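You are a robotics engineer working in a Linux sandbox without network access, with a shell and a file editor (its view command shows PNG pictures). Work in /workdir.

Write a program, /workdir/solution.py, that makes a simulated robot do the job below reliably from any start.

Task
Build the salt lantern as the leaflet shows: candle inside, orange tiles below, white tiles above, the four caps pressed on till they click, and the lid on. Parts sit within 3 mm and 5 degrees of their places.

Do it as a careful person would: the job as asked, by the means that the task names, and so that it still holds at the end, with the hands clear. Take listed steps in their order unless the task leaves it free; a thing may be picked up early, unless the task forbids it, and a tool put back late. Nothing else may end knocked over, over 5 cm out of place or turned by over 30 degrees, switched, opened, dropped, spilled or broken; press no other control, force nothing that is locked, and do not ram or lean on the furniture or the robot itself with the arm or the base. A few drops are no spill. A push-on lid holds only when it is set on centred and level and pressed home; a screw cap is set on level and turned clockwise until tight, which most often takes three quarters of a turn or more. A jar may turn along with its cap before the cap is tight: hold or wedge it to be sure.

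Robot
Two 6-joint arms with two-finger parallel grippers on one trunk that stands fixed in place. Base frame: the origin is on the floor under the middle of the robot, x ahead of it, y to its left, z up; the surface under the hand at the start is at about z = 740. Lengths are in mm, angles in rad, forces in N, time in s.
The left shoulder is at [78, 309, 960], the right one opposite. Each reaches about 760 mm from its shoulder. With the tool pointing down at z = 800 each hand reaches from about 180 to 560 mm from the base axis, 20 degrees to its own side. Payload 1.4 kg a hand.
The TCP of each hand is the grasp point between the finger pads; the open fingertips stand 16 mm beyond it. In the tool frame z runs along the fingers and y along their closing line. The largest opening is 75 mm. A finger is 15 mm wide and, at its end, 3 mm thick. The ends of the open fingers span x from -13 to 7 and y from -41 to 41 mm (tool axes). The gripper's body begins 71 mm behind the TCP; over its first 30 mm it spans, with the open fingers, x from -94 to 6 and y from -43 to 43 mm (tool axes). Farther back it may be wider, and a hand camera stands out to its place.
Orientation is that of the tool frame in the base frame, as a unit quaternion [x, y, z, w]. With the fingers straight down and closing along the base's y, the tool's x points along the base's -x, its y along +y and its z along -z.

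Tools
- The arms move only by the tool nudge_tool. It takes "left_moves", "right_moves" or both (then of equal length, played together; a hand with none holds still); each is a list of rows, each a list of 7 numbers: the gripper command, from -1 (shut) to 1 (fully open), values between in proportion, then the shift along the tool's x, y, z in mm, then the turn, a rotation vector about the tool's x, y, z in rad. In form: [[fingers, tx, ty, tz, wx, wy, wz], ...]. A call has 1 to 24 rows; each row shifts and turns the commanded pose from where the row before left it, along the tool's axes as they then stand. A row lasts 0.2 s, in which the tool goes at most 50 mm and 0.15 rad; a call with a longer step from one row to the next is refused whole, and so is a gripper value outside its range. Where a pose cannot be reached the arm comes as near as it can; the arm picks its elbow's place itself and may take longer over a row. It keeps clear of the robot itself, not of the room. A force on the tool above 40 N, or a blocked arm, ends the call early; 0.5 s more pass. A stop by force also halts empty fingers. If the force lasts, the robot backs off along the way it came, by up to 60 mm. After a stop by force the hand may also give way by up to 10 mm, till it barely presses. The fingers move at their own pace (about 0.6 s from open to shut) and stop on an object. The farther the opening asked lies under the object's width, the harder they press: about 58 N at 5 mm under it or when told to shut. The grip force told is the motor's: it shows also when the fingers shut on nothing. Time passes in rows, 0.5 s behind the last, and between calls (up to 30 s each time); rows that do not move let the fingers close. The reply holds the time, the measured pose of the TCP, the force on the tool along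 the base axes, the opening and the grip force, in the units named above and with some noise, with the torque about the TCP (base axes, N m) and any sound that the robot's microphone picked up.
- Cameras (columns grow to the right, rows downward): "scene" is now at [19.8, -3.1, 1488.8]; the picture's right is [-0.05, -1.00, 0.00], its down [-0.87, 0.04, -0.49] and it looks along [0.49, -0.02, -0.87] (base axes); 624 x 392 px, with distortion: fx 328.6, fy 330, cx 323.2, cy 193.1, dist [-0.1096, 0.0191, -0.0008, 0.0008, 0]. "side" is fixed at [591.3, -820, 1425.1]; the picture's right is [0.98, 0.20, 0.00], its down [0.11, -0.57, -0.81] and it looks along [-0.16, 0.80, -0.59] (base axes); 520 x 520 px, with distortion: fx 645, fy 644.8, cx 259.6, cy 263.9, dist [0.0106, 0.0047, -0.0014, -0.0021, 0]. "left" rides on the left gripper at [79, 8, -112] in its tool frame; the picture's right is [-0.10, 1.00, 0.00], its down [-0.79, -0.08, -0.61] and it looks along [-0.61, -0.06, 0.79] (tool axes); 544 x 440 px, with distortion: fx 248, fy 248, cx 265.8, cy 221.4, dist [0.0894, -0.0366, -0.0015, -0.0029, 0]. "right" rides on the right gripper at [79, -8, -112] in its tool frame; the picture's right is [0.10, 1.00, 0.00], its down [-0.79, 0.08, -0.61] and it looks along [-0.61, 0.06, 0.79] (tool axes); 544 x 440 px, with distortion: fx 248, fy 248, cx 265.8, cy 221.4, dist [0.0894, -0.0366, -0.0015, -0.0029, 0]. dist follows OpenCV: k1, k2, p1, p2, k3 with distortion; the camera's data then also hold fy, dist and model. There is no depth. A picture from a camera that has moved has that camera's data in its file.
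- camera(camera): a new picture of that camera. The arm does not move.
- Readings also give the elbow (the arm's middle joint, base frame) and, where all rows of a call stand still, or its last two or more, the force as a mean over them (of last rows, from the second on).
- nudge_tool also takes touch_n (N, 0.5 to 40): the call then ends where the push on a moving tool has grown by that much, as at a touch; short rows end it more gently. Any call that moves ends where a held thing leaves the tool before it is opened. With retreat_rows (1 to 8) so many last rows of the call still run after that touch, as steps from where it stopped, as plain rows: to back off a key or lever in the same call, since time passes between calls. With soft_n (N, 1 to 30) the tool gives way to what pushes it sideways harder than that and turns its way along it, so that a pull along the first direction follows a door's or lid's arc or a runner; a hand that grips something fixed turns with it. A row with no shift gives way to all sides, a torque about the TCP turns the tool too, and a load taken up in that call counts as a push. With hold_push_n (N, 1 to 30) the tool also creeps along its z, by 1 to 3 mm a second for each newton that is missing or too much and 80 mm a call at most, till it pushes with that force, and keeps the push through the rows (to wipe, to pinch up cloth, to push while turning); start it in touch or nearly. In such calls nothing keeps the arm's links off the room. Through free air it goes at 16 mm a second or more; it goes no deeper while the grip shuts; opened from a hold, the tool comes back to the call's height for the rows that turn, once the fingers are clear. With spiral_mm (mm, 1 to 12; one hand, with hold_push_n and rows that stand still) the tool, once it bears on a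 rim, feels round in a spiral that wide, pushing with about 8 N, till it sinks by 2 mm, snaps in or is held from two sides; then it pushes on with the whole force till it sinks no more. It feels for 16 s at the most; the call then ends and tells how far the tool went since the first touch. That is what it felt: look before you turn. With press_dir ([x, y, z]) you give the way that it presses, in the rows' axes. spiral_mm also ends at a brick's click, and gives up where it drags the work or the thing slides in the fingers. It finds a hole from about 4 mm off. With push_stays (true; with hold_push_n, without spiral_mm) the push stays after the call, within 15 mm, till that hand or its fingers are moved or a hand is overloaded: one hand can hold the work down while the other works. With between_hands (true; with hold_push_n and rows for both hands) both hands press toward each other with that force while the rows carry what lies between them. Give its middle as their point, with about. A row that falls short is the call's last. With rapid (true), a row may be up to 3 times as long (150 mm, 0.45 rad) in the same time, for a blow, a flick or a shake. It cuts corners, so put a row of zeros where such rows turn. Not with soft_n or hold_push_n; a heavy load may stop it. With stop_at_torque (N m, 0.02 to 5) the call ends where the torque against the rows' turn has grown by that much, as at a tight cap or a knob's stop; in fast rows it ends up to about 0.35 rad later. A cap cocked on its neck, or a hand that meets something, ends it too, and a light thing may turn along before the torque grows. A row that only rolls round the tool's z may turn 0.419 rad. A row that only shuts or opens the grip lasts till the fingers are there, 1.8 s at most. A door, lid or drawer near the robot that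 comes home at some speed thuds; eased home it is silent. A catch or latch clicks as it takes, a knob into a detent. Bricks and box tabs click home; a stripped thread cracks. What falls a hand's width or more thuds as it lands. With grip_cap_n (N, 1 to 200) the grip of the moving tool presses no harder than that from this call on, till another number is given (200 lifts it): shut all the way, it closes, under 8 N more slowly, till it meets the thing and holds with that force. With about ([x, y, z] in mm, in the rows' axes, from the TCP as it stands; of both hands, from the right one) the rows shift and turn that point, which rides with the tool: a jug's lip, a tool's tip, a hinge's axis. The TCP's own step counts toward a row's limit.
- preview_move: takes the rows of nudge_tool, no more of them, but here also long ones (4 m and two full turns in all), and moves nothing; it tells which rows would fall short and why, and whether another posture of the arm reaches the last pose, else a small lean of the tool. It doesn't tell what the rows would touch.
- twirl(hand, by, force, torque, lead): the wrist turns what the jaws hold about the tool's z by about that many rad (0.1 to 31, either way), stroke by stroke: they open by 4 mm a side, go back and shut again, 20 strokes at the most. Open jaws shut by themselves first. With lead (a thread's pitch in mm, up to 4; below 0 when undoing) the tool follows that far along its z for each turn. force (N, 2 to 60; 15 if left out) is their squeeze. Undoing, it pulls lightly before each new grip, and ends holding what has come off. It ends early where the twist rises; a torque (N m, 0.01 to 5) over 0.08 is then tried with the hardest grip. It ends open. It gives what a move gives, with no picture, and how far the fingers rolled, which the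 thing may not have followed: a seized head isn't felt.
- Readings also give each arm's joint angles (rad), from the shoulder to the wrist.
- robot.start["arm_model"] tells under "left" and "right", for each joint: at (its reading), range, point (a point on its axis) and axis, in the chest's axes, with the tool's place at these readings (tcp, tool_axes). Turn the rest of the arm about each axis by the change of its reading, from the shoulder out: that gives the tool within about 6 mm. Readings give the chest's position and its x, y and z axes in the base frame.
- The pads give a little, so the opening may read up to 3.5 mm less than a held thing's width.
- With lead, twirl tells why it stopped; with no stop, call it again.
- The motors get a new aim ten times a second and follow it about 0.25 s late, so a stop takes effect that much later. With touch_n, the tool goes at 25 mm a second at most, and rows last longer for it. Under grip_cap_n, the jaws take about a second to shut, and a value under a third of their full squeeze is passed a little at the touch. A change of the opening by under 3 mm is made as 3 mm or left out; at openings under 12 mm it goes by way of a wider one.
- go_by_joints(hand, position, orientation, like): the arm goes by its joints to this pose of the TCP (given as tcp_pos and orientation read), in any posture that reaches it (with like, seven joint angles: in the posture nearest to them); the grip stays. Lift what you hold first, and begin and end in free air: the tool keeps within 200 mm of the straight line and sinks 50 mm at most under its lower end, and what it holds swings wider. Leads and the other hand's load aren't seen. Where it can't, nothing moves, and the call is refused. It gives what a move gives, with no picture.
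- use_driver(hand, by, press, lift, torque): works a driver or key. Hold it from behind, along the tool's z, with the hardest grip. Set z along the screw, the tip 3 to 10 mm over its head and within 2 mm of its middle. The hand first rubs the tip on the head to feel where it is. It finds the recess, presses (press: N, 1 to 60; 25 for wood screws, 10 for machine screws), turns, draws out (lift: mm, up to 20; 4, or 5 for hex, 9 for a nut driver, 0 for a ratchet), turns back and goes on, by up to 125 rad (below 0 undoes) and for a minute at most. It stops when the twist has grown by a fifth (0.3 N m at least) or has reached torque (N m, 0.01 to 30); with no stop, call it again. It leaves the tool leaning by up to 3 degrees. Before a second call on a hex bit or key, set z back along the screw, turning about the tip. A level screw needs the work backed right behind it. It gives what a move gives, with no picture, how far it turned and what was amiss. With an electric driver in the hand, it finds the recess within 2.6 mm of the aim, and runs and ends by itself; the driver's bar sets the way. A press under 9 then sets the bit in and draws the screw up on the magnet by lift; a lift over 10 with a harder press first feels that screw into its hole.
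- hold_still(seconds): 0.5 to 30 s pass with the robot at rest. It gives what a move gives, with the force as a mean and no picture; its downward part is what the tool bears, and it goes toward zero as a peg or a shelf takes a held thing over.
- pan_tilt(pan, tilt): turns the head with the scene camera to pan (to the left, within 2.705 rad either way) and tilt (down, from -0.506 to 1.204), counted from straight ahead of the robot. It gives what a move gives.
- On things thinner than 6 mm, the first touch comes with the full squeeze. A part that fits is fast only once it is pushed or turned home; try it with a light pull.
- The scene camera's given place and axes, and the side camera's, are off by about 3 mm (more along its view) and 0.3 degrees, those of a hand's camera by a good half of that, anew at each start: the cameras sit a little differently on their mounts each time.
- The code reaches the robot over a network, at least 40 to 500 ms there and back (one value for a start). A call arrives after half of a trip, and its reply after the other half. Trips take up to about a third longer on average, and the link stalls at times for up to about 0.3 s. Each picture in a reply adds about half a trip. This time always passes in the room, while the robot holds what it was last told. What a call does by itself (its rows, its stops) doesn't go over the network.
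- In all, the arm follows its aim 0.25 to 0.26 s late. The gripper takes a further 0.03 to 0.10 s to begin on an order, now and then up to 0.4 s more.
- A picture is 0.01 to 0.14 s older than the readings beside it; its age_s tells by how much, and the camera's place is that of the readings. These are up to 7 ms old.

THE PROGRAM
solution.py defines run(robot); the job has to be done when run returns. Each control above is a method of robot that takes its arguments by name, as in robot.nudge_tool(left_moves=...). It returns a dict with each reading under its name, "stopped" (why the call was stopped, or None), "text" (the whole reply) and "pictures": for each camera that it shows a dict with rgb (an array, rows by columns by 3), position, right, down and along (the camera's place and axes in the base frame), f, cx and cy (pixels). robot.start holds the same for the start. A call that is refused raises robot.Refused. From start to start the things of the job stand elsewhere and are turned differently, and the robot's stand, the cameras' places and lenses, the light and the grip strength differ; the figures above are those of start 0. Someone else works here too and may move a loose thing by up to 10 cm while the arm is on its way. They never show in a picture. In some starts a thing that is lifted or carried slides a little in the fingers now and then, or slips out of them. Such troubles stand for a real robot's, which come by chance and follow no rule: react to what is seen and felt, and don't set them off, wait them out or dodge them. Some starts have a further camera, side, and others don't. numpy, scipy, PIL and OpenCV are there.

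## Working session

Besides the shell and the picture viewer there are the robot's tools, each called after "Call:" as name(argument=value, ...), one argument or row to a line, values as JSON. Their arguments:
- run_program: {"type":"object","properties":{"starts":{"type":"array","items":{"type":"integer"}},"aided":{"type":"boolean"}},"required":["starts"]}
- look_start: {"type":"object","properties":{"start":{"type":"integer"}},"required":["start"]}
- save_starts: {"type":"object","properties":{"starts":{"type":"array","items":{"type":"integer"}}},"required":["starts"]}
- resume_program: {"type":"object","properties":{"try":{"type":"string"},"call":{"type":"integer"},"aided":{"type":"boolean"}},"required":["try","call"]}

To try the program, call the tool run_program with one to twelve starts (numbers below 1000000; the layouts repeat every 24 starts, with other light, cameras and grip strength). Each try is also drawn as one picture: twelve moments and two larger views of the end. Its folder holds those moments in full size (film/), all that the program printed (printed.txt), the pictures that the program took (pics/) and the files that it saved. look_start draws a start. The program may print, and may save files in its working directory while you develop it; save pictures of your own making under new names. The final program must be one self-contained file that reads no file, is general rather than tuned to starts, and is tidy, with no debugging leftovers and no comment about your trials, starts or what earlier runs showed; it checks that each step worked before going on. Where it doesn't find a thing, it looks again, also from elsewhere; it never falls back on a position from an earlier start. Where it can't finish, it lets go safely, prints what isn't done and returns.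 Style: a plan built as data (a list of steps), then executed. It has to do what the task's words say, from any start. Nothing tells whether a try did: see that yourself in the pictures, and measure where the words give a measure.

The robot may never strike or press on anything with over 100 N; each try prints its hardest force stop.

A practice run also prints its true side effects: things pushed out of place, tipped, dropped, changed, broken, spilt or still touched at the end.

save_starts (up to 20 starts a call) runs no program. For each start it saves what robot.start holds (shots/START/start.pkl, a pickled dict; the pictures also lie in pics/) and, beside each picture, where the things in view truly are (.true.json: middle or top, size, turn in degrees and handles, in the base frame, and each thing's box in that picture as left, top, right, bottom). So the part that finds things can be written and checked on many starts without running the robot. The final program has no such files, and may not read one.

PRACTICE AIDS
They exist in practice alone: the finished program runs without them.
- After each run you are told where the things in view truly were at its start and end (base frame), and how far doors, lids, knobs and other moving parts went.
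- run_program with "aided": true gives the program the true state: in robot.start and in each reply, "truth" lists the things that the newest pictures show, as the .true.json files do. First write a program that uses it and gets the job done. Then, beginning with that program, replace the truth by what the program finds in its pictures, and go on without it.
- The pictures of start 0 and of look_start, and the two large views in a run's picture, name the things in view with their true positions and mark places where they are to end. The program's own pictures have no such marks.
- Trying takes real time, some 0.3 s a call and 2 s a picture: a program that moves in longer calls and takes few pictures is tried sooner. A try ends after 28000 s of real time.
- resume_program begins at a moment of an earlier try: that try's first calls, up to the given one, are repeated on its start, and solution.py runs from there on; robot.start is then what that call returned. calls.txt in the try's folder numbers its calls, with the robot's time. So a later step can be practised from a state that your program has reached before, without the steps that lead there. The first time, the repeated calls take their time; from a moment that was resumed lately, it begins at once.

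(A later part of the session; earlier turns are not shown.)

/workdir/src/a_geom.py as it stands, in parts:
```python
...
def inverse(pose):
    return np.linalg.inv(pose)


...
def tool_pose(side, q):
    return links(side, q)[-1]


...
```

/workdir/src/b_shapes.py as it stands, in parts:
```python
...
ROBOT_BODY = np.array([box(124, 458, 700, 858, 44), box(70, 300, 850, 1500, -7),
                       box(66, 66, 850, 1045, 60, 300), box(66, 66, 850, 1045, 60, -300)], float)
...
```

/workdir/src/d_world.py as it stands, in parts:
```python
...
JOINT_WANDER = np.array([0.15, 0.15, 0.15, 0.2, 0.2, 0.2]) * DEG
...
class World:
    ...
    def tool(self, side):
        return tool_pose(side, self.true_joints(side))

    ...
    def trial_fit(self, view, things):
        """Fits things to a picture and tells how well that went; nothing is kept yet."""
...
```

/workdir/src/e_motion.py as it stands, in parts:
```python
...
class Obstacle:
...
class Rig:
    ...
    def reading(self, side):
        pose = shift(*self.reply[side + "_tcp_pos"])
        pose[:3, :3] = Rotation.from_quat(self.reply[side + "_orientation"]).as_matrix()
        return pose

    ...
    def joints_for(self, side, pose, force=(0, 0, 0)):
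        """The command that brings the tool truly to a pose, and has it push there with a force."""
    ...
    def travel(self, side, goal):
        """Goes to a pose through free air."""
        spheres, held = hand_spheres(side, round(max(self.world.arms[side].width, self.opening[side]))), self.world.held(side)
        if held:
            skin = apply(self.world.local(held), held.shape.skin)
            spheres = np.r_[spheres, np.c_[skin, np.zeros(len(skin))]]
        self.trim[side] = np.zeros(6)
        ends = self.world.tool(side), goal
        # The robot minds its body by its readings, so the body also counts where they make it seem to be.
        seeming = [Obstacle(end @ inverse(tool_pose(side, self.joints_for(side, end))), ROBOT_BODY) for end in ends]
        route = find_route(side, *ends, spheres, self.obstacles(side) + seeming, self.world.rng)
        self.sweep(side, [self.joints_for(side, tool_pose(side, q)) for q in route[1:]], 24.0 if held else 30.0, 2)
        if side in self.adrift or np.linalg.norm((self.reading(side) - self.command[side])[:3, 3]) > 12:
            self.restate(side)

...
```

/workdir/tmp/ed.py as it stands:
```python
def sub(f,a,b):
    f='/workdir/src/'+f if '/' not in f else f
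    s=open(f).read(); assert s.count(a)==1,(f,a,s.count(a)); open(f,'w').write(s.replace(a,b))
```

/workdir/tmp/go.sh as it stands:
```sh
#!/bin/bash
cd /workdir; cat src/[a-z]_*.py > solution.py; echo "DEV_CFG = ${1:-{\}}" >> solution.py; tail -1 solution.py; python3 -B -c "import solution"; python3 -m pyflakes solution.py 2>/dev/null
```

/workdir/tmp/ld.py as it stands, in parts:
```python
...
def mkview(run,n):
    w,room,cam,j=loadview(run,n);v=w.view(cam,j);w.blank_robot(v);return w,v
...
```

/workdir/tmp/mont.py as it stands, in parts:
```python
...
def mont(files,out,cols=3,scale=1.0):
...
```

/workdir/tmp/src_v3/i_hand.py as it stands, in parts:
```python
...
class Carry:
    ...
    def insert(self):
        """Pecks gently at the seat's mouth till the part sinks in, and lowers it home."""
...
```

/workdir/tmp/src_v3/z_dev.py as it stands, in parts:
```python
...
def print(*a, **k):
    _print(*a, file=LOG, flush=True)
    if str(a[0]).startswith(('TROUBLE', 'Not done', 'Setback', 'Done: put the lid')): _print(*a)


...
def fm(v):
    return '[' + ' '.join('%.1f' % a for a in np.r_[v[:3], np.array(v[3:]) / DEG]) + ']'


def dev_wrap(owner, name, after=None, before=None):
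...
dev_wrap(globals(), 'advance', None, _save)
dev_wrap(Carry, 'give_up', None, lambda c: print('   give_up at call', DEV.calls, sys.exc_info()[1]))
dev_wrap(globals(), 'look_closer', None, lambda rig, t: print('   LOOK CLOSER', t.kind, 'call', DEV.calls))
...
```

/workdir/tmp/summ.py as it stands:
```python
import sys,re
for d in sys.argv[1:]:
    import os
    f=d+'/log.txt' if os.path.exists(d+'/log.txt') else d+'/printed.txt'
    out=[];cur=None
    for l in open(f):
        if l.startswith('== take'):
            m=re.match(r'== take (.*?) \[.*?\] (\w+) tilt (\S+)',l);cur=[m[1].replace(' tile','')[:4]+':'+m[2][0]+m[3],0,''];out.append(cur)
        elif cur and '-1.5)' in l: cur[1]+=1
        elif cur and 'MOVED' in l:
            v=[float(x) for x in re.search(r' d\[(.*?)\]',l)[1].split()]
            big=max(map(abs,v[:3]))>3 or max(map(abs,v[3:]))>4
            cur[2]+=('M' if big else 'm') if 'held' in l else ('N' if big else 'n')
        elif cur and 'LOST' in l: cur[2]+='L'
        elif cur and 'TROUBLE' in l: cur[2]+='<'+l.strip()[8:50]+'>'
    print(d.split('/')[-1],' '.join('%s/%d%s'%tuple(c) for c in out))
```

```bash
cd /workdir && cat > tmp/e1.py <<'E'
from ed import sub
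sub('e_motion.py','''        ends = self.world.tool(side), goal
''','''        ends = self.world.tool(side), goal
        readings = self.reading(side), tool_pose(side, self.joints_for(side, goal))
''')
sub('e_motion.py','[Obstacle(end @ inverse(tool_pose(side, self.joints_for(side, end))), ROBOT_BODY) for end in ends]','[Obstacle(end @ inverse(read), ROBOT_BODY) for end, read in zip(ends, readings)]')
sub('z_dev.py',"dev_wrap(Carry, 'give_up'","dev_wrap(Rig, 'restate', None, lambda r, s: print('   RESTATE', s, s in r.adrift, fm((r.reading(s) - r.command[s])[:3, 3])))\ndev_wrap(Rig, 'travel', lambda r, p, rig, s, g: np.linalg.norm((rig.reading(s) - rig.command[s])[:3, 3]) > 8 and print('    lag', fm((rig.reading(s) - rig.command[s])[:3, 3])))\ndev_wrap(Carry, 'give_up'")
E
python3 tmp/e1.py; tmp/go.sh; grep -n -B25 -A12 "Setback" runs/019_start102/log.txt | head -150
```

```text
DEV_CFG = {}
32-    c41 creep err [0.3 0.6 0.1] miss [0.4 0.5 12.1 -0.0 -0.1 -0.1] F [0.0 -1.1 -0.8] 
33-    v16 left ok [-0.19 -0.31  1.7 ] cap0.59
34-      candle(held) MOVED fit 0.94/78 (7.8:0.4 s1.1) d[0.7 -1.5 0.0 -0.0 0.2 -0.0] TRUE [3.0 4.2 0.6] tilt 1/0.1 was 5.3:2.8
35-    c43 creep err [1.0 0.8 2.3] miss [1.2 0.6 18.4 -0.2 -0.2 -0.1] F [1.8 -2.0 -1.1] 
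36-    v17 left ok [-0.3  -0.17 -0.13] 
37-      candle(held) steady fit 0.90/77 (7.4:0.8 s2.1) d[-0.8 1.6 0.0 -0.0 -0.1 0.0] TRUE [4.1 2.9 0.6] tilt 0/0.5
38-    c46 creep err [-0.2 0.3 0.1] miss [-0.3 0.5 12.0 0.2 0.2 -0.1] F [-0.5 -0.6 -1.2] 
39-    v18 left ok [ 0.14 -0.33  1.21] 
40-      candle(held) MOVED fit 0.95/77 (7.9:0.3 s1.2) d[0.9 -1.7 -0.0 0.0 0.1 0.0] TRUE [3.2 4.6 0.2] tilt 1/0.2 was 5.7:2.5
41-    c48 creep err [-0.2 -1.2 2.9] miss [-0.2 -1.4 19.0 -0.2 -0.1 -0.0] F [-1.5 2.7 0.3] 
42-   give_up at call 48 the candle didn't go in
43-    c49 grip 0 -> 35.9, tool moved [1.1 1.1 0.5]
44-    c50 creep err [-0.4 1.5 -3.8] miss [0.2 1.4 30.5 0.2 0.2 -0.0] F [0.6 -1.3 -0.7] 
45-    v19 left ok [ 3.17 -0.31  3.81] hol0.60 pos0.41
46-      candle(held) steady fit 0.73/77 (6.4:1.7 s0.9) d[0.4 -0.5 0.1 0.1 -0.1 0.0] TRUE [5.5 4.2 -1.0] tilt 2/0.6
47-    c54 creep err [-0.6 2.0 0.2] miss [2.0 1.2 5.2 0.1 -0.3 -0.1] F [0.6 -0.2 -0.4] 
48-    v20 left ok [1.31 0.79 0.77] fra0.02 hol0.57
49-      candle(held) steady fit 0.70/77 (6.2:2.0 s1.8) d[-0.1 0.2 -0.0 -0.0 -0.0 -0.0] TRUE [4.5 4.2 -0.0] tilt 1/0.2
50-    c56 creep err [0.7 1.2 1.4] miss [1.4 -0.4 -0.6 0.0 0.1 0.3] F [-0.1 0.5 0.5] 
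51-    c57 grip 64 -> 64.0, tool moved [0.5 -0.1 0.4]
52-    c58 creep err [0.1 1.5 -0.2]  F [0.6 -2.1 -1.3] 
53-    v21 left ok [ 1.05  1.01 -0.49] pos0.48
54-      candle steady fit 0.79/104 (6.9:2.3 s2.9) d[-0.8 2.1 0.0 0.0 0.0 -0.0] TRUE [6.9 5.0 -0.0] tilt 0/0.0
55-    c61 grip 64 -> 64.0, tool moved [-0.3 -0.1 0.1]
56-    c62 creep err [0.1 0.1 -0.0]  F [0.4 -0.1 -0.1] 
57:Setback: the candle didn't go in.
58-## state at call 63 candle
59-== take candle [359.1 101.0 771.0] right tilt 35 head 0 w38 cost 0.7 pinch [0.0 0.0 30.0] -> [475.1 -147.7 790.5] tilt 35 head 45 move 2 t=114
60-    v22 right ok [-2.54 -2.6  -2.85] 
61-      candle MOVED fit 0.91/86 (7.8:1.0 s1.5) d[-2.6 3.2 0.1 -0.0 -0.0 0.3] TRUE [6.9 0.3 -0.1] tilt 0/0.0 was 2.0:6.8
62-    c69 creep err [-1.4 -0.3 0.8]  F [0.4 -1.6 0.4] 
63-    v23 right ok [-0.95 -0.   -0.84] 
64-      candle steady fit 0.80/86 (6.3:2.0 s1.0) d[-0.0 0.1 0.0 -0.0 -0.0 0.3] TRUE [7.0 0.2 -0.1] tilt 0/0.0
65-    c71 creep err [-2.0 -0.8 -2.1]  F [0.1 -0.8 -0.1] 
66-    c72 creep err [0.3 -1.0 -0.8]  F [0.4 0.7 0.2] 
67-    c73 creep err [-0.5 0.4 -0.9]  F [0.7 -0.2 0.3] 
68-    v24 right ok [-0.46  0.24 -0.43] 
69-      candle steady fit 0.79/87 (6.4:2.0 s1.1) d[-0.0 0.0 0.0 -0.0 0.0 0.1] TRUE [7.0 0.1 -0.1] tilt 0/0.0
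--
290-    v75 right ok [ 0.46 -1.39  1.28] 
291-      orange tile(held) steady fit 0.92/100 (4.3:0.2 s0.7) d[0.0 0.0 -0.0 0.0 -0.0 0.0] TRUE [8.3 -1.0 0.3] tilt 0/0.3
292-    c271 creep err [-1.2 -1.3 -2.2] miss [1.2 -1.4 106.8 0.0 0.0 0.3] F [2.7 0.4 0.7] 
293-    v76 right ok [-0.69  1.71  0.03] 
294-      orange tile(held) steady fit 1.00/86 (4.1:0.0 s0.5) d[-0.0 0.0 0.0 0.0 0.0 -0.0] TRUE [8.4 -0.9 0.2] tilt 0/0.1
295-    c273 creep err [-1.3 -1.0 -2.1] miss [0.9 -1.5 106.9 0.0 0.1 0.3] F [1.7 0.5 -0.9] 
296-    c274 creep err [-2.4 -1.1 -2.7] miss [0.9 -2.8 106.3 -0.2 0.1 0.1] F [4.2 0.1 0.7] 
297-    c275 creep err [-2.2 -0.3 -2.4] miss [0.3 -2.6 106.6 -0.2 -0.1 0.1] F [1.5 0.1 0.0] 
298-    c276 creep err [-4.3 -2.4 -8.8] miss [3.4 -5.6 91.8 -1.3 -1.1 -0.1] F [-2.4 -0.3 -1.3] (0, 0, -1.5)
299-    c277 creep err [-0.0 0.3 -1.8] miss [-0.1 -0.3 28.2 -0.2 -0.2 0.0] F [-0.3 0.9 0.2] 
300-    c278 grip 22 -> 21.8, tool moved [-0.9 0.3 -0.6]
301-    c279 creep err [-2.1 -1.0 -4.8]  F [0.4 -0.4 -0.5] 
302-    v77 right ok [0.07 0.04 0.  ] 
303-      orange tile LOST fit 0.00/0 (52.5:6.8 s3.3) d[0.0 0.0 -0.0 -0.0 0.0 0.0] TRUE [8.2 -1.4 1.0] tilt 0/0.1
304-   LOOK CLOSER orange tile call 281
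305-    v78 left ok [1.04 0.41 0.19] 
306-    v79 right ok [ 0.77 -2.67  0.94] 
307-    v80 right ok [0.22 0.88 1.48] 
308-   EXAMINE orange tile [518.8 -146.6 793.0] v78..80 seats 1 -> [518.8 -146.7 793.0] lean 0 yaw -90 SEATED TRUE orange [8.2 -1.3 1.0] tilt 0 yaw 89.0
309-## state at call 293 orange tile
310-== take orange tile [379.0 -343.7 777.1] right tilt 25 head 4 w7 cost 3.0 pinch [10.0 0.0 45.0] -> [471.7 -100.2 793.1] tilt 25 head 0 move 8 t=542
311-   !! stopped in row 7 (right hand): the held thing left the tool; the commanded pose is now the measured one ['stopped in row 7 (right hand): the held thing left the tool; the commanded pose is now the measured one']
312-   give_up at call 294 the right arm fell short: stopped in row 7 (right hand): the held thing left the tool; the commanded pose is now the measured one
313-    c295 grip 22 -> 22.1, tool moved [0.0 0.0 0.1]
314-    c296 creep err [0.1 -1.0 -1.3]  F [1.1 0.1 -0.2] 
315:Setback: the right arm fell short: stopped in row 7 (right hand): the held thing left the tool; the commanded pose is now the measured one.
316-## state at call 297 orange tile
317-== take orange tile [379.0 -343.7 777.1] right tilt 15 head 4 w7 cost 4.4 pinch [0.0 0.0 45.0] -> [471.6 -194.2 793.0] tilt 15 head 0 move 9 t=552
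318-    v81 right ok [1.06 1.57 0.35] 
319-      orange tile steady fit 0.78/89 (4.0:1.1 s0.2) d[-0.0 -0.0 0.0 -0.0 0.0 -0.0] TRUE [8.1 -0.3 -0.1] tilt 0/0.1
320-    c301 creep err [0.1 -0.6 0.3]  F [-0.5 0.9 0.1] 
321-    v82 right ok [ 0.15 -0.69  0.24] bas0.53
322-      orange tile steady fit 0.88/84 (3.9:0.6 s1.1) d[-0.0 -0.0 -0.0 -0.0 0.0 -0.0] TRUE [8.0 -0.3 -0.1] tilt 0/0.2
323-    c303 creep err [0.6 0.2 -0.3]  F [0.4 1.0 0.2] 
324-    v83 right ok [-0.19  0.19 -0.01] bas0.56
325-      orange tile steady fit 0.92/87 (4.3:0.4 s0.9) d[0.0 -0.0 -0.0 -0.0 0.0 -0.0] TRUE [8.1 -0.3 -0.1] tilt 0/0.2
326-    c305 grip 0 -> 6.8, tool moved [0.5 0.1 0.2]
327-    v84 right ok [ 0.01 -0.2   0.32] 
```

Call:
run_program(
  starts=[104,105,106],
  aided=true,
)

```text
start 104: the program ran to its end; ended at 1043 s after 571 calls; force stops 0; side effects: none; picture: runs/021_start104/film.png
truly, at the start (base frame, mm): battery candle middle [483.0, 289.0, 771.0], turned 17.0 degrees; grooved post middle [490.0, 140.0, 822.0], turned 11.0 degrees; grooved post middle [503.0, 71.0, 822.0], turned 11.0 degrees; grooved post middle [572.0, 84.0, 822.0], turned -169.0 degrees; grooved post middle [559.0, 153.0, 822.0], turned -169.0 degrees; orange salt tile middle [269.0, -246.0, 777.0], turned 6.0 degrees; orange salt tile middle [393.0, -273.0, 777.0], turned 6.0 degrees; orange salt tile middle [278.0, -326.0, 777.0], turned 6.0 degrees; orange salt tile middle [402.0, -353.0, 777.0], turned 6.0 degrees; white salt tile middle [388.0, -233.0, 777.0], turned 6.0 degrees; white salt tile middle [273.0, -286.0, 777.0], turned 6.0 degrees; white salt tile middle [397.0, -313.0, 777.0], turned 6.0 degrees; white salt tile middle [282.0, -366.0, 777.0],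 turned 6.0 degrees; walnut top frame middle [247.0, 97.0, 759.0], turned -111.0 degrees; brass lantern lid middle [264.0, 278.0, 755.0], turned 55.0 degrees; brass cap middle [317.0, -162.0, 748.0], turned 8.0 degrees
truly, at the end (base frame, mm): battery candle middle [430.0, -97.0, 791.0], turned 61.0 degrees; grooved post middle [383.0, -145.0, 824.0], turned 0.0 degrees; grooved post middle [477.0, -144.0, 824.0], turned 90.0 degrees; grooved post middle [477.0, -50.0, 824.0], turned -180.0 degrees; grooved post middle [383.0, -50.0, 824.0], turned -90.0 degrees; orange salt tile middle [382.0, -98.0, 793.0], turned 90.0 degrees; orange salt tile middle [477.0, -97.0, 793.0], turned 90.0 degrees; orange salt tile middle [430.0, -145.0, 793.0], turned 0.0 degrees; orange salt tile middle [430.0, -51.0, 793.0], turned 0.0 degrees; white salt tile middle [477.0, -97.0, 845.0], turned 90.0 degrees; white salt tile middle [383.0, -98.0, 845.0], turned 90.0 degrees; white salt tile middle [430.0, -51.0, 845.0], turned 0.0 degrees; white salt tile middle [429.0, -144.0, 845.0], turned 0.0 degrees; walnut top frame middle [429.0, -98.0, 878.0], turned -180.0 degrees; brass lantern lid middle [429.0, -97.0, 891.0], turned 90.0 degrees; brass cap middle [381.0, -48.0, 892.0], turned 83.0 degrees
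Done: put the lid on.

start 105: the program ran to its end; ended at 1208 s after 588 calls; force stops 0; side effects: none; picture: runs/021_start105/film.png
truly, at the start (base frame, mm): battery candle middle [456.0, 386.0, 771.0], turned 111.0 degrees; grooved post middle [502.0, 221.0, 822.0], turned 6.0 degrees; grooved post middle [510.0, 152.0, 822.0], turned 6.0 degrees; grooved post middle [579.0, 160.0, 822.0], turned -174.0 degrees; grooved post middle [572.0, 229.0, 822.0], turned -174.0 degrees; orange salt tile middle [433.0, -193.0, 777.0], turned -4.0 degrees; orange salt tile middle [550.0, -241.0, 777.0], turned -4.0 degrees; orange salt tile middle [427.0, -273.0, 777.0], turned -4.0 degrees; orange salt tile middle [544.0, -321.0, 777.0], turned -4.0 degrees; white salt tile middle [552.0, -201.0, 777.0], turned -4.0 degrees; white salt tile middle [430.0, -233.0, 777.0], turned -4.0 degrees; white salt tile middle [547.0, -281.0, 777.0], turned -4.0 degrees; white salt tile middle [424.0, -313.0, 777.0], turned -4.0 degrees; walnut top frame middle [281.0, 95.0, 759.0], turned -95.0 degrees; brass lantern lid middle [398.0, 263.0, 755.0], turned -142.0 degrees; brass cap middle [517.0, -398.0, 748.0], turned -9.0 degrees
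truly, at the end (base frame, mm): battery candle middle [480.0, 2.0, 791.0], turned 154.0 degrees; grooved post middle [527.0, -44.0, 824.0], turned 90.0 degrees; grooved post middle [433.0, -44.0, 824.0], turned 0.0 degrees; grooved post middle [433.0, 50.0, 824.0], turned -90.0 degrees; grooved post middle [527.0, 50.0, 824.0], turned -180.0 degrees; orange salt tile middle [527.0, 3.0, 793.0], turned -90.0 degrees; orange salt tile middle [432.0, 3.0, 793.0], turned 90.0 degrees; orange salt tile middle [480.0, -44.0, 793.0], turned 0.0 degrees; orange salt tile middle [480.0, 50.0, 793.0], turned 0.0 degrees; white salt tile middle [480.0, -44.0, 845.0], turned 0.0 degrees; white salt tile middle [527.0, 3.0, 845.0], turned 90.0 degrees; white salt tile middle [480.0, 50.0, 845.0], turned 0.0 degrees; white salt tile middle [433.0, 2.0, 845.0], turned 90.0 degrees; walnut top frame middle [480.0, 2.0, 878.0], turned 0.0 degrees; brass lantern lid middle [479.0, 2.0, 891.0], turned 180.0 degrees; brass cap middle [529.0, -46.0, 892.0], turned 23.0 degrees
Done: put the lid on.

start 106: the program ran to its end; ended at 973 s after 569 calls; force stops 0; side effects: none; picture: runs/021_start106/film.png
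truly, at the start (base frame, mm): battery candle middle [227.0, 327.0, 771.0], turned -108.0 degrees; grooved post middle [476.0, 250.0, 822.0], turned 14.0 degrees; grooved post middle [493.0, 182.0, 822.0], turned 14.0 degrees; grooved post middle [561.0, 199.0, 822.0], turned -166.0 degrees; grooved post middle [544.0, 267.0, 822.0], turned -166.0 degrees; orange salt tile middle [332.0, -184.0, 777.0], turned -3.0 degrees; orange salt tile middle [450.0, -230.0, 777.0], turned -3.0 degrees; orange salt tile middle [328.0, -264.0, 777.0], turned -3.0 degrees; orange salt tile middle [445.0, -310.0, 777.0], turned -3.0 degrees; white salt tile middle [452.0, -190.0, 777.0], turned -3.0 degrees; white salt tile middle [330.0, -224.0, 777.0], turned -3.0 degrees; white salt tile middle [447.0, -270.0, 777.0], turned -3.0 degrees; white salt tile middle [325.0, -304.0, 777.0], turned -3.0 degrees; walnut top frame middle [345.0, 230.0, 759.0], turned -93.0 degrees; brass lantern lid middle [464.0, 393.0, 755.0], turned 140.0 degrees; brass cap middle [220.0, -72.0, 748.0], turned -128.0 degrees
truly, at the end (base frame, mm): battery candle middle [430.0, 3.0, 791.0], turned 149.0 degrees; grooved post middle [383.0, -44.0, 824.0], turned 0.0 degrees; grooved post middle [477.0, -45.0, 824.0], turned 90.0 degrees; grooved post middle [383.0, 50.0, 824.0], turned -90.0 degrees; grooved post middle [477.0, 50.0, 824.0], turned -180.0 degrees; orange salt tile middle [383.0, 3.0, 793.0], turned 90.0 degrees; orange salt tile middle [477.0, 3.0, 793.0], turned 90.0 degrees; orange salt tile middle [430.0, -45.0, 793.0], turned 0.0 degrees; orange salt tile middle [430.0, 50.0, 793.0], turned 0.0 degrees; white salt tile middle [478.0, 3.0, 845.0], turned 90.0 degrees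; white salt tile middle [431.0, -45.0, 845.0], turned 0.0 degrees; white salt tile middle [431.0, 50.0, 845.0], turned 0.0 degrees; white salt tile middle [383.0, 3.0, 845.0], turned 90.0 degrees; walnut top frame middle [431.0, 3.0, 878.0], turned 180.0 degrees; brass lantern lid middle [430.0, 4.0, 891.0], turned 180.0 degrees; brass cap middle [479.0, 52.0, 892.0], turned -81.0 degrees
Done: put the lid on.
```

```bash
cd /workdir && head -42 runs/019_start102/log.txt | cut -c1-220; cat tmp/mont.py; python3 - <<'E'
import sys;sys.path.insert(0,'tmp')
import cv2,numpy as np,glob
ims=[cv2.imread(glob.glob('runs/019_start102/v%03d_*.jpg'%i)[0]) for i in (11,12,13,16)]
cv2.imwrite('tmp/m.png',np.vstack([np.hstack(ims[:2]),np.hstack(ims[2:])]))
E
grep -c . runs/021_*/log.txt; grep -h "lag\|RESTATE\|LOOK" runs/021_*/log.txt | head -30; python3 tmp/summ.py runs/021_*
```

```text
    v2 left ok [1.27 6.18 0.05] bas0.34
    v3 left ok [-5.04 -1.43 -3.07] hol0.60
    v4 left ok [-5.44  0.68  3.93] 
    v5 right ok [  0.44 -10.5    0.39] 
    v6 right ok [-0.87  4.95 -0.57] 
    v7 right ok [-3.17 -0.75  0.33] 
## state at call 19 candle
== take candle [640.8 107.2 771.0] left tilt 55 head -75 w38 cost 4.6 pinch [0.0 0.0 30.0] -> [476.8 -149.7 790.5] tilt 55 head -60 move 1 t=43
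    v8 left ok [-4.53  0.39 -2.59] rac0.55 hol0.14 pos0.46 pos0.56 cap0.54
      candle MOVED fit 0.47/101 (2.9:6.4 s1.0) d[1.8 2.9 0.0 -0.0 0.0 -0.2] TRUE [2.8 -1.9 -0.0] tilt 0/0.0 was 0.7:8.4
    c23 creep err [-2.3 -1.1 -3.2]  F [-4.8 -0.2 0.2] 
    v9 left ok [-0.22 -1.14  0.86] hol0.22 pos0.29
      candle steady fit 0.53/84 (2.9:4.2 s2.6) d[-0.3 -0.2 -0.0 0.0 -0.0 0.1] TRUE [3.4 -1.7 -0.0] tilt 0/0.0
    c25 creep err [-1.3 0.2 -1.4]  F [0.6 0.5 -0.4] 
    c26 creep err [-1.0 -0.3 -0.5]  F [-1.4 0.4 0.3] 
    v10 left ok [-0.58 -0.54 -0.15] bas0.51 hol0.24 pos0.30
      candle steady fit 0.54/83 (2.9:4.3 s0.9) d[-0.0 0.0 -0.0 0.0 -0.0 0.0] TRUE [3.5 -1.6 -0.0] tilt 0/0.0
    c28 grip 0 -> 35.9, tool moved [1.4 0.4 1.1]
    v11 left ok [-0.28 -0.67 -0.11] bas0.51 hol0.31 pos0.06 pos0.22
      candle(held) steady fit 0.47/45 (2.3:3.2 s0.9) d[0.4 0.4 -0.2 0.4 -0.8 -0.6] TRUE [4.2 -1.1 0.3] tilt 0/0.6
    c30 creep err [-0.4 0.6 -3.7] miss [166.1 258.5 -8.6 0.2 0.1 -15.6] F [6.1 -0.1 -1.8] 
    v12 left ok [-1.41 -0.6  -0.31] rac0.32 hol0.19 pos0.47 pos0.15 cap0.28
      candle(held) MOVED fit 0.99/72 (6.7:0.1 s3.2) d[0.4 -1.2 -9.1 -2.3 -0.8 0.2] TRUE [2.8 -0.8 8.1] tilt 1/2.1 was 2.6:3.9
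    v13 left ok [4.17 2.8  8.26] 
      candle(held) MOVED fit 0.88/77 (7.3:0.9 s2.1) d[-0.3 -0.2 -1.0 2.5 1.8 -0.0] TRUE [4.1 2.4 -0.0] tilt 2/2.7 was 5.7:1.2
    c36 creep err [-0.5 -1.9 -0.5] miss [-0.5 -1.8 11.4 0.1 -0.0 -0.0] F [1.0 -0.5 -1.8] 
    v14 left ok [0.88 0.82 2.58] cap0.60
      candle(held) MOVED fit 0.91/77 (7.7:0.5 s1.0) d[0.8 -1.5 -0.0 0.0 0.1 0.0] TRUE [3.5 3.9 0.4] tilt 1/0.2 was 5.1:3.1
    c38 creep err [-0.4 1.4 0.9] miss [-0.5 1.5 16.9 0.2 0.1 -0.2] F [-1.9 0.8 0.9] 
    v15 left ok [-0.11 -0.14  0.22] rac0.55
      candle(held) steady fit 0.85/77 (7.1:1.1 s2.0) d[-0.7 1.4 -0.0 0.0 -0.1 0.0] TRUE [4.5 2.8 -0.1] tilt 0/0.8
    c41 creep err [0.3 0.6 0.1] miss [0.4 0.5 12.1 -0.0 -0.1 -0.1] F [0.0 -1.1 -0.8] 
    v16 left ok [-0.19 -0.31  1.7 ] cap0.59
      candle(held) MOVED fit 0.94/78 (7.8:0.4 s1.1) d[0.7 -1.5 0.0 -0.0 0.2 -0.0] TRUE [3.0 4.2 0.6] tilt 1/0.1 was 5.3:2.8
    c43 creep err [1.0 0.8 2.3] miss [1.2 0.6 18.4 -0.2 -0.2 -0.1] F [1.8 -2.0 -1.1] 
    v17 left ok [-0.3  -0.17 -0.13] 
      candle(held) steady fit 0.90/77 (7.4:0.8 s2.1) d[-0.8 1.6 0.0 -0.0 -0.1 0.0] TRUE [4.1 2.9 0.6] tilt 0/0.5
    c46 creep err [-0.2 0.3 0.1] miss [-0.3 0.5 12.0 0.2 0.2 -0.1] F [-0.5 -0.6 -1.2] 
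    v18 left ok [ 0.14 -0.33  1.21] 
      candle(held) MOVED fit 0.95/77 (7.9:0.3 s1.2) d[0.9 -1.7 -0.0 0.0 0.1 0.0] TRUE [3.2 4.6 0.2] tilt 1/0.2 was 5.7:2.5
    c48 creep err [-0.2 -1.2 2.9] miss [-0.2 -1.4 19.0 -0.2 -0.1 -0.0] F [-1.5 2.7 0.3] 
   give_up at call 48 the candle didn't go in
import sys,cv2,numpy as np
def mont(files,out,cols=3,scale=1.0):
    ims=[]
    for f in files:
        im=cv2.imread(f) if isinstance(f,str) else f
        im=cv2.resize(im,None,fx=scale,fy=scale,interpolation=cv2.INTER_CUBIC if scale>1 else cv2.INTER_AREA)
        if isinstance(f,str): cv2.putText(im,f.split('/')[-1],(4,14),0,0.5,(0,255,255),1)
        ims.append(im)
    H=max(i.shape[0] for i in ims); W=max(i.shape[1] for i in ims)
    rows=(len(ims)+cols-1)//cols
    o=np.zeros((rows*H,cols*W,3),np.uint8)
    for k,im in enumerate(ims):
        o[k//cols*H:k//cols*H+im.shape[0],k%cols*W:k%cols*W+im.shape[1]]=im
    cv2.imwrite(out,o)
if __name__=='__main__':
    mont(sys.argv[4:],sys.argv[1],int(sys.argv[2]),float(sys.argv[3]))
runs/021_start104/log.txt:639
runs/021_start105/log.txt:655
runs/021_start106/log.txt:645
   LOOK CLOSER orange tile call 266
    lag [-2.0 0.5 -8.2]
    lag [-2.3 1.3 -8.0]
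    lag [-1.3 2.3 -9.3]
   LOOK CLOSER orange tile call 255
    lag [-0.7 -3.6 -9.0]
    lag [-3.2 3.6 -7.3]
021_start104 cand:l30/0m post:r35/1n post:l35/2 post:l35/2m post:l30/3 oran:r20/1 oran:r15/1 oran:r20/1 oran:r30/1N whit:r20/1 whit:r20/4 whit:r30/1 whit:r35/1 fram:r30/1 cap:r30/1 cap:r40/1 cap:r35/1 cap:r5/1 lid:l30/0
021_start105 cand:l30/0 post:l30/1m post:l30/1m post:l35/1M post:l40/1 oran:r35/1 oran:r25/1 oran:l50/2mN oran:r30/1 whit:r30/1M whit:r55/2n whit:r40/1 whit:r30/1n fram:l30/1 cap:l30/1 cap:r30/1 cap:r30/1 cap:r30/1 lid:l30/0
021_start106 cand:l-0/0m post:l30/2 post:l30/1mm post:l30/1 post:l30/2 oran:r25/1m oran:r20/2n oran:r25/1 oran:r30/1 whit:r25/1 whit:r25/1 whit:r30/1n whit:r35/1 fram:r30/1 cap:r30/1 cap:l45/1 cap:l40/1 cap:r-10/1 lid:l30/0
```

View /workdir/tmp/m.png

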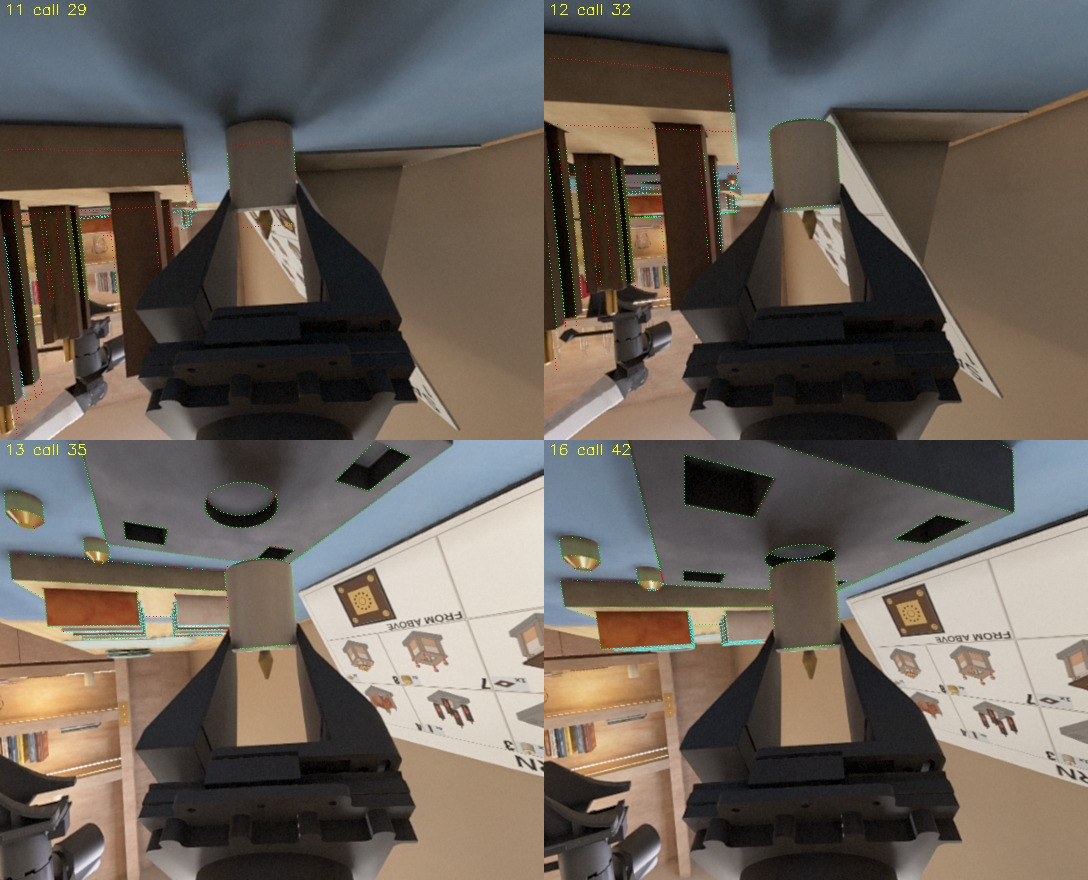

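```bash
cd /workdir && cat tmp/ld.py tmp/cl.py; ls runs/021_start104 | head -5; ls runs/021_start104/pics | head
```

```text
from lib import *
from PIL import Image
def loadview(run,n):
    f=glob.glob('/workdir/runs/%s/w%03d_*.pkl'%(run,n))[0];cam=f[:-4].split('_')[-1]
    w,room=pickle.load(open(f,'rb'))
    ps=sorted([p for p in glob.glob('/workdir/runs/%s/pics/*.png'%run) if not p.split('/')[-1].startswith('000')],key=lambda p:int(p.split('/')[-1].split('_')[0]))
    p=ps[n-1];assert cam in p,(p,cam)
    j=json.load(open(p[:-4]+'.json'));j['rgb']=np.array(Image.open(p).convert('RGB'))
    return w,room,cam,j
def mkview(run,n):
    w,room,cam,j=loadview(run,n);v=w.view(cam,j);w.blank_robot(v);return w,v
def truth(run,n): return json.load(open('/workdir/runs/%s/t%03d.json'%(run,n)))
def crop(w,v,t,sc,half=70,ov=True):
    c=v.project(apply(inverse(w.camera(v))@w.pose(t),t.shape.centre))*sc
    im=draw(w,v,sc) if ov else cv2.resize((255*(v.rgb[...,::-1]/255.)**.75).astype(np.uint8),None,fx=sc,fy=sc,interpolation=cv2.INTER_CUBIC)
    return cv2.getRectSubPix(im,(int(2*half*sc),int(1.4*half*sc)),tuple(map(float,c)))
from ld import *
import functools
def asrig(w,room,pal):
    if isinstance(room,list): room={o.owner:o for o in room}
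    r=Rig.__new__(Rig);r.world=w;r.room=room;r.palette=pal;r.unease=0;return r
@functools.cache
def palette(run):
    pal=Palette();room=loadview(run,3)[1]
    for n in range(1,8):
        _,_,cam,j=loadview(run,n);w=loadview(run,max(n,2))[0];v=w.view(cam,j);w.blank_robot(v)
        if n>1: w.fit(v,w.things)
        pal.study(asrig(w,room,pal),v)
    return pal
def clue(run,n,kind,forget=None):
    w,room,cam,j=loadview(run,n);v=w.view(cam,j);w.blank_robot(v)
    if forget: forget(w)
    w.fit(v,[t for t in w.things if not t.hand])
    return Clue(asrig(w,room,palette(run)),v,kind)
def pair(c):
    im=(255*(c.view.rgb[...,::-1]/255.)**.75).astype(np.uint8);e=c.evidence
    ev=np.dstack([(-e).clip(0)*110,e.clip(0)*255,e.clip(0)*255]).astype(np.uint8)
    return cv2.resize(np.hstack([im,ev]),(1088,440 if im.shape[1]==544 else 342))
calls.txt
film
film.png
log.txt
pics
000_left.json
000_left.png
000_right.json
000_right.png
000_scene.json
000_scene.png
000_side.json
000_side.png
006_scene.json
006_scene.png
```

```bash
cd /workdir && cat > tmp/t24.py <<'E'
from ld import *
import os
for run in sys.argv[1:]:
    N=len(glob.glob('runs/%s/w*.pkl'%run));sh=[]
    for n in range(2,N):
        w,v=mkview(run,n)
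        if v.name=='scene': continue
        th=[t for t in w.things if not t.hand]
        a=w.trial_fit(v,th)
        if not a: print(run,n,'none');continue
        sh.append(a.share)
        if a.share>0.8: continue
        s=w.arms[v.name].wander;out=[]
        t0=w.tool(v.name)[:3,3]
        def mv(t):
            x=w.x;w.x=t.x;d=w.tool(v.name)[:3,3]-t0;w.x=x;return d.round(1)
        a2=w.trial_fit(v,th)
        w.cov[s,s]+=np.diag((3*JOINT_WANDER)**2)
        b=w.trial_fit(v,th)
        print(run,n,'seen %d'%a.seen.sum(),'%.2f s%.1f'%(a.share,a.surprise),mv(a),'again %.2f'%a2.share,'wide %.2f s%.1f'%(b.share,b.surprise),mv(b),'<<<' if b.share>a.share+.05 else '')
    print(run,np.percentile(sh,[1,5,25,50,75]))
E
(python3 tmp/t24.py 019_start102 019_start107 021_start104 > tmp/o1 & python3 tmp/t24.py 021_start105 021_start106 019_start104 > tmp/o2; wait); cat tmp/o1 tmp/o2
```

```text
019_start102 8 seen 885 0.69 s5.9 [-4.8 -4.4 -4. ] again 0.70 wide 0.87 s4.3 [-5.8 -3.4  7.8] <<<
019_start102 9 seen 505 0.57 s4.1 [ 0.5 -1.7  1.9] again 0.58 wide 0.79 s4.5 [ 0.1 -1.5 11. ] <<<
019_start102 10 seen 510 0.54 s2.2 [-0.4 -0.8 -0.1] again 0.54 wide 0.75 s5.6 [-1.  -1.2  9.9] <<<
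019_start102 11 seen 521 0.60 s2.9 [-0.4 -0.9  0.6] again 0.60 wide 0.73 s4.0 [-2.  -2.3  2.4] <<<
019_start102 12 seen 749 0.61 s4.7 [-2.  -0.7 -2. ] again 0.63 wide 0.89 s5.9 [-3.4 -3.1  8.2] <<<
019_start102 19 seen 515 0.76 s3.3 [ 3.3 -0.1  3.7] again 0.76 wide 0.79 s2.2 [5.1 1.  3.3] 
019_start102 20 seen 464 0.76 s3.0 [1.4 0.8 0.8] again 0.76 wide 0.75 s1.2 [1.7 0.9 1. ] 
019_start102 22 seen 597 0.79 s3.9 [-2.3 -2.8 -2.7] again 0.79 wide 0.79 s3.1 [-2.1 -3.5 -2.9] 
019_start102 157 seen 276 0.79 s1.5 [ 0.3 -0.1  0. ] again 0.79 wide 0.78 s1.0 [ 0.3 -0.1  0. ] 
019_start102 162 seen 40 0.75 s1.6 [0.4 2.4 0.5] again 0.78 wide 0.82 s1.3 [-1.2  2.8  1.8] <<<
019_start102 163 seen 49 0.72 s1.6 [ 0.3 -1.2  0.4] again 0.76 wide 0.72 s0.9 [ 0.3 -1.2  0.3] 
019_start102 164 seen 46 0.63 s1.3 [-0.1  0.5 -0.3] again 0.61 wide 0.71 s0.9 [-0.5  0.7 -0.2] <<<
019_start102 166 none
019_start102 185 seen 654 0.56 s6.1 [-3.4  0.1 -0.9] again 0.67 wide 0.89 s5.3 [-4.9  1.7  0.4] <<<
019_start102 186 seen 634 0.76 s5.9 [ 0.6  0.6 -0.9] again 0.77 wide 0.76 s5.3 [ 0.8  0.7 -1.1] 
019_start102 187 seen 592 0.67 s3.0 [ 0.2 -0.8  0.2] again 0.66 wide 0.67 s2.9 [ 0.3 -0.9  0.2] 
019_start102 188 seen 664 0.63 s4.2 [ 0.4 -0.7 -0.6] again 0.62 wide 0.63 s3.6 [ 0.6 -1.  -0.8] 
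019_start102 [0.57 0.73 0.86 0.89 0.92]
019_start107 131 seen 488 0.73 s3.6 [ 1.   0.1 -2.5] again 0.75 wide 0.74 s2.6 [ 1.  -0.  -2.6] 
019_start107 132 seen 353 0.68 s2.8 [-1.   0.2 -0.6] again 0.67 wide 0.67 s1.7 [-1.   0.1 -0.6] 
019_start107 133 seen 351 0.68 s2.5 [-0.6 -0.1 -0.2] again 0.68 wide 0.68 s1.0 [-0.5 -0.2 -0.3] 
019_start107 134 seen 302 0.62 s2.8 [0.8 0.1 0.2] again 0.63 wide 0.63 s1.2 [ 1.1 -0.2  0.3] 
019_start107 135 seen 425 0.72 s2.3 [-0.3 -0.5 -0.9] again 0.72 wide 0.72 s1.5 [-0.2 -0.8 -1. ] 
019_start107 140 seen 38 0.79 s2.1 [ 0.1  2.2 -1.4] again 0.79 wide 0.78 s1.0 [-1.4  2.7 -0.9] 
019_start107 141 seen 39 0.80 s1.6 [-0.6 -0.1 -0.6] again 0.76 wide 0.80 s0.8 [-1.8  0.  -0.2] 
019_start107 142 none
019_start107 143 none
019_start107 147 seen 146 0.80 s4.3 [ 1.4  2.4 -0.9] again 0.80 wide 0.77 s2.0 [ 1.7  3.  -1.4] 
019_start107 148 seen 112 0.66 s2.5 [ 0.1  1.4 -0.5] again 0.66 wide 0.66 s1.4 [ 0.3  1.6 -1.1] 
019_start107 149 seen 111 0.63 s3.5 [-0.   0.6 -0.1] again 0.63 wide 0.63 s1.0 [ 0.1  0.8 -0.5] 
019_start107 150 seen 66 0.61 s0.8 [-0. -0. -0.] again 0.61 wide 0.63 s0.4 [-0.1  0.2  0. ] 
019_start107 164 seen 550 0.74 s2.7 [ 0.4 -1.6  0.8] again 0.74 wide 0.74 s2.1 [ 0.4 -1.7  0.8] 
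019_start107 [0.63 0.74 0.88 0.92 0.94]
021_start104 39 seen 821 0.80 s1.5 [0.3 0.1 0. ] again 0.80 wide 0.80 s1.1 [0.3 0.  0.1] 
021_start104 109 seen 723 0.76 s3.5 [-0.2 -0.5  0.9] again 0.76 wide 0.76 s2.5 [-0.2 -0.5  0.9] 
021_start104 110 seen 718 0.77 s2.1 [ 0.1 -0.3  0. ] again 0.77 wide 0.78 s1.5 [ 0.2 -0.4  0.1] 
021_start104 111 seen 674 0.78 s1.3 [ 0.  -0.   0.1] again 0.78 wide 0.78 s1.2 [ 0.  -0.   0.1] 
021_start104 120 seen 119 0.73 s1.2 [-0.2 -0.9 -0.9] again 0.73 wide 0.81 s0.7 [-0.8 -1.  -1. ] <<<
021_start104 132 seen 40 0.75 s2.2 [0.9 3.6 1.3] again 0.77 wide 0.80 s0.8 [0.8 3.4 1.4] 
021_start104 133 seen 39 0.70 s1.7 [-0.4 -1.9  0.1] again 0.67 wide 0.72 s1.3 [-2.3 -2.   0.7] 
021_start104 134 seen 39 0.62 s1.8 [-0.1  0.8 -0.1] again 0.64 wide 0.64 s0.8 [-1.4  0.9  0.3] 
021_start104 135 none
021_start104 136 none
021_start104 140 seen 376 0.79 s4.0 [-0.3 -1.5  0.5] again 0.79 wide 0.79 s2.6 [-0.5 -1.7  0.8] 
021_start104 148 seen 334 0.72 s5.4 [3.1 1.9 0.1] again 0.71 wide 0.72 s2.6 [ 4.   2.3 -1. ] 
021_start104 149 seen 262 0.41 s2.4 [1.2 0.4 0.2] again 0.41 wide 0.40 s1.0 [ 1.6  0.6 -0.3] 
021_start104 150 seen 220 0.34 s1.5 [ 0.3 -0.1  0.1] again 0.34 wide 0.33 s0.5 [ 0.3 -0.2 -0. ] 
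021_start104 151 seen 285 0.67 s2.4 [ 1.   0.4 -0.3] again 0.67 wide 0.69 s1.6 [ 1.7  0.9 -1.4] 
021_start104 156 seen 246 0.79 s2.3 [-1.9  0.2 -0.2] again 0.78 wide 0.78 s1.3 [-1.9  0.4 -0. ] 
021_start104 157 seen 247 0.78 s2.9 [-0.1 -0.5  0.1] again 0.78 wide 0.78 s0.9 [-0.  -0.4  0.2] 
021_start104 158 seen 133 0.72 s2.2 [ 0.7 -0.2  0.3] again 0.72 wide 0.71 s0.6 [ 0.6 -0.3  0.6] 
021_start104 159 seen 172 0.79 s1.9 [1.4 0.7 0.5] again 0.79 wide 0.79 s1.1 [1.8 1.  0.7] 
021_start104 [0.53 0.74 0.85 0.88 0.91]
021_start105 87 seen 521 0.80 s2.3 [-0.1 -0.8  0.1] again 0.80 wide 0.80 s1.5 [-0.1 -0.9  0.1] 
021_start105 88 seen 523 0.78 s2.0 [-0.   0.   0.2] again 0.78 wide 0.80 s1.2 [-0.  -0.   0.3] 
021_start105 89 seen 444 0.79 s1.0 [0.1 0.  0.1] again 0.79 wide 0.80 s0.8 [ 0.1 -0.   0.1] 
021_start105 95 seen 629 0.79 s2.3 [ 0.4 -0.5  1. ] again 0.79 wide 0.79 s1.5 [ 0.5 -0.5  1.1] 
021_start105 142 seen 249 0.78 s2.1 [0.  1.4 0.5] again 0.77 wide 0.79 s1.1 [-0.1  1.4  0.6] 
021_start105 143 seen 190 0.66 s1.6 [-0.  -0.   0.5] again 0.66 wide 0.67 s0.7 [-0.3 -0.1  0.6] 
021_start105 144 seen 185 0.68 s0.9 [-0.  -0.1  0.1] again 0.68 wide 0.67 s0.5 [-0.1 -0.2  0.1] 
021_start105 145 seen 143 0.71 s1.4 [-0.1  0.3  0.1] again 0.71 wide 0.93 s0.9 [-1.3 -0.3  0.8] <<<
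021_start105 146 seen 199 0.80 s0.9 [-0.2  0.3 -0. ] again 0.80 wide 0.84 s0.4 [-0.5  0.2  0.2] 
021_start105 151 seen 217 0.77 s1.7 [1.  0.4 0.7] again 0.77 wide 0.79 s0.8 [1.  0.3 0.8] 
021_start105 152 seen 218 0.77 s1.1 [-0.  -0.   0.2] again 0.77 wide 0.86 s0.9 [-0.  -0.   0.3] <<<
021_start105 [0.7  0.79 0.88 0.91 0.93]
021_start106 130 seen 151 0.80 s1.7 [-0.3  0.5 -0.6] again 0.81 wide 0.81 s0.9 [-0.2  0.6 -0.6] 
021_start106 131 seen 147 0.78 s1.0 [-0.1  0.1 -0.1] again 0.78 wide 0.79 s0.5 [-0.1  0.  -0.2] 
021_start106 133 seen 124 0.78 s1.2 [-0.5  0.4 -0.6] again 0.78 wide 0.78 s0.8 [-0.7 -0.5 -0.7] 
021_start106 [0.79 0.84 0.9  0.92 0.94]
019_start104 8 seen 641 0.75 s3.9 [ 1.5  3.1 -4. ] again 0.77 wide 0.76 s2.1 [ 0.   4.2 -4.1] 
019_start104 41 seen 813 0.80 s2.2 [-0.8 -0.5 -0.7] again 0.80 wide 0.80 s1.9 [-0.8 -0.4 -0.7] 
019_start104 42 seen 822 0.78 s1.5 [-0.6 -0.6 -0. ] again 0.78 wide 0.78 s1.1 [-0.6 -0.6 -0.1] 
019_start104 112 seen 730 0.78 s4.2 [-0.3 -1.2  0.9] again 0.78 wide 0.78 s2.9 [-0.3 -1.2  1. ] 
019_start104 113 seen 732 0.78 s2.5 [-0.  -0.1  0.1] again 0.78 wide 0.77 s1.9 [ 0.  -0.2  0.1] 
019_start104 114 seen 665 0.77 s1.8 [ 0.1 -0.   0.1] again 0.77 wide 0.77 s1.7 [ 0.1 -0.   0.1] 
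019_start104 121 seen 118 0.73 s0.6 [0.  0.1 0.1] again 0.73 wide 0.71 s0.3 [-0.1  0.4 -0. ] 
019_start104 122 seen 119 0.63 s1.4 [-1.1 -0.1 -0.8] again 0.63 wide 0.70 s0.9 [-1.9 -0.2 -1. ] <<<
019_start104 142 seen 564 0.74 s4.2 [-0.5  0.8 -1.7] again 0.74 wide 0.75 s3.1 [-0.7  1.  -1.7] 
019_start104 [0.74 0.78 0.87 0.89 0.91]
```

```bash
cd /workdir && cat > tmp/sh.py <<'E'
import sys,glob
from mont import mont
fs=[]
for a in sys.argv[1:]:
    if '_' in a: run=a
    else: fs+=glob.glob('/workdir/runs/%s/v%03d_*.jpg'%(run.replace('_','_start'),int(a)))
mont(fs,'/workdir/tmp/m.png',3 if len(fs)>4 else 2)
E
python3 tmp/sh.py 019_102 185 188 019_107 132 149 021_104 133 150; grep -A3 -B6 " v150 " runs/021_start104/log.txt | cut -c1-200
```

```text
    v148 right ok [2.97 1.57 0.73] bas0.33 hol0.48
      cap steady fit 0.80/34 (3.1:0.7 s1.6) d[-0.1 0.6 -0.1 -0.0 0.0 0.3] 
    c518 creep err [-0.7 -0.9 -1.3]  F [-0.3 0.5 -0.4] 
    v149 right ok [1.22 0.24 0.56] rac0.30 bas0.13 pos0.00
      cap steady fit 0.76/50 (3.9:1.5 s0.7) d[0.0 0.0 0.0 -0.0 0.0 0.2] 
    c520 grip 0 -> 16.8, tool moved [-0.1 0.0 -0.1]
    v150 right UNPLACED [0.07 0.08 0.19] rac0.38 bas0.13 pos0.00
      cap(held) steady fit 0.60/29 (1.7:1.4 s0.7) d[0.1 0.2 -0.1 -0.1 -0.1 -0.4] 
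    c522 creep err [-1.8 -0.6 -2.3] miss [171.9 308.2 -130.1 -0.3 -0.9 -29.8] F [0.1 -0.5 -1.0] 
    v151 right ok [0.93 0.4  0.28] rac0.51 bas0.41
```

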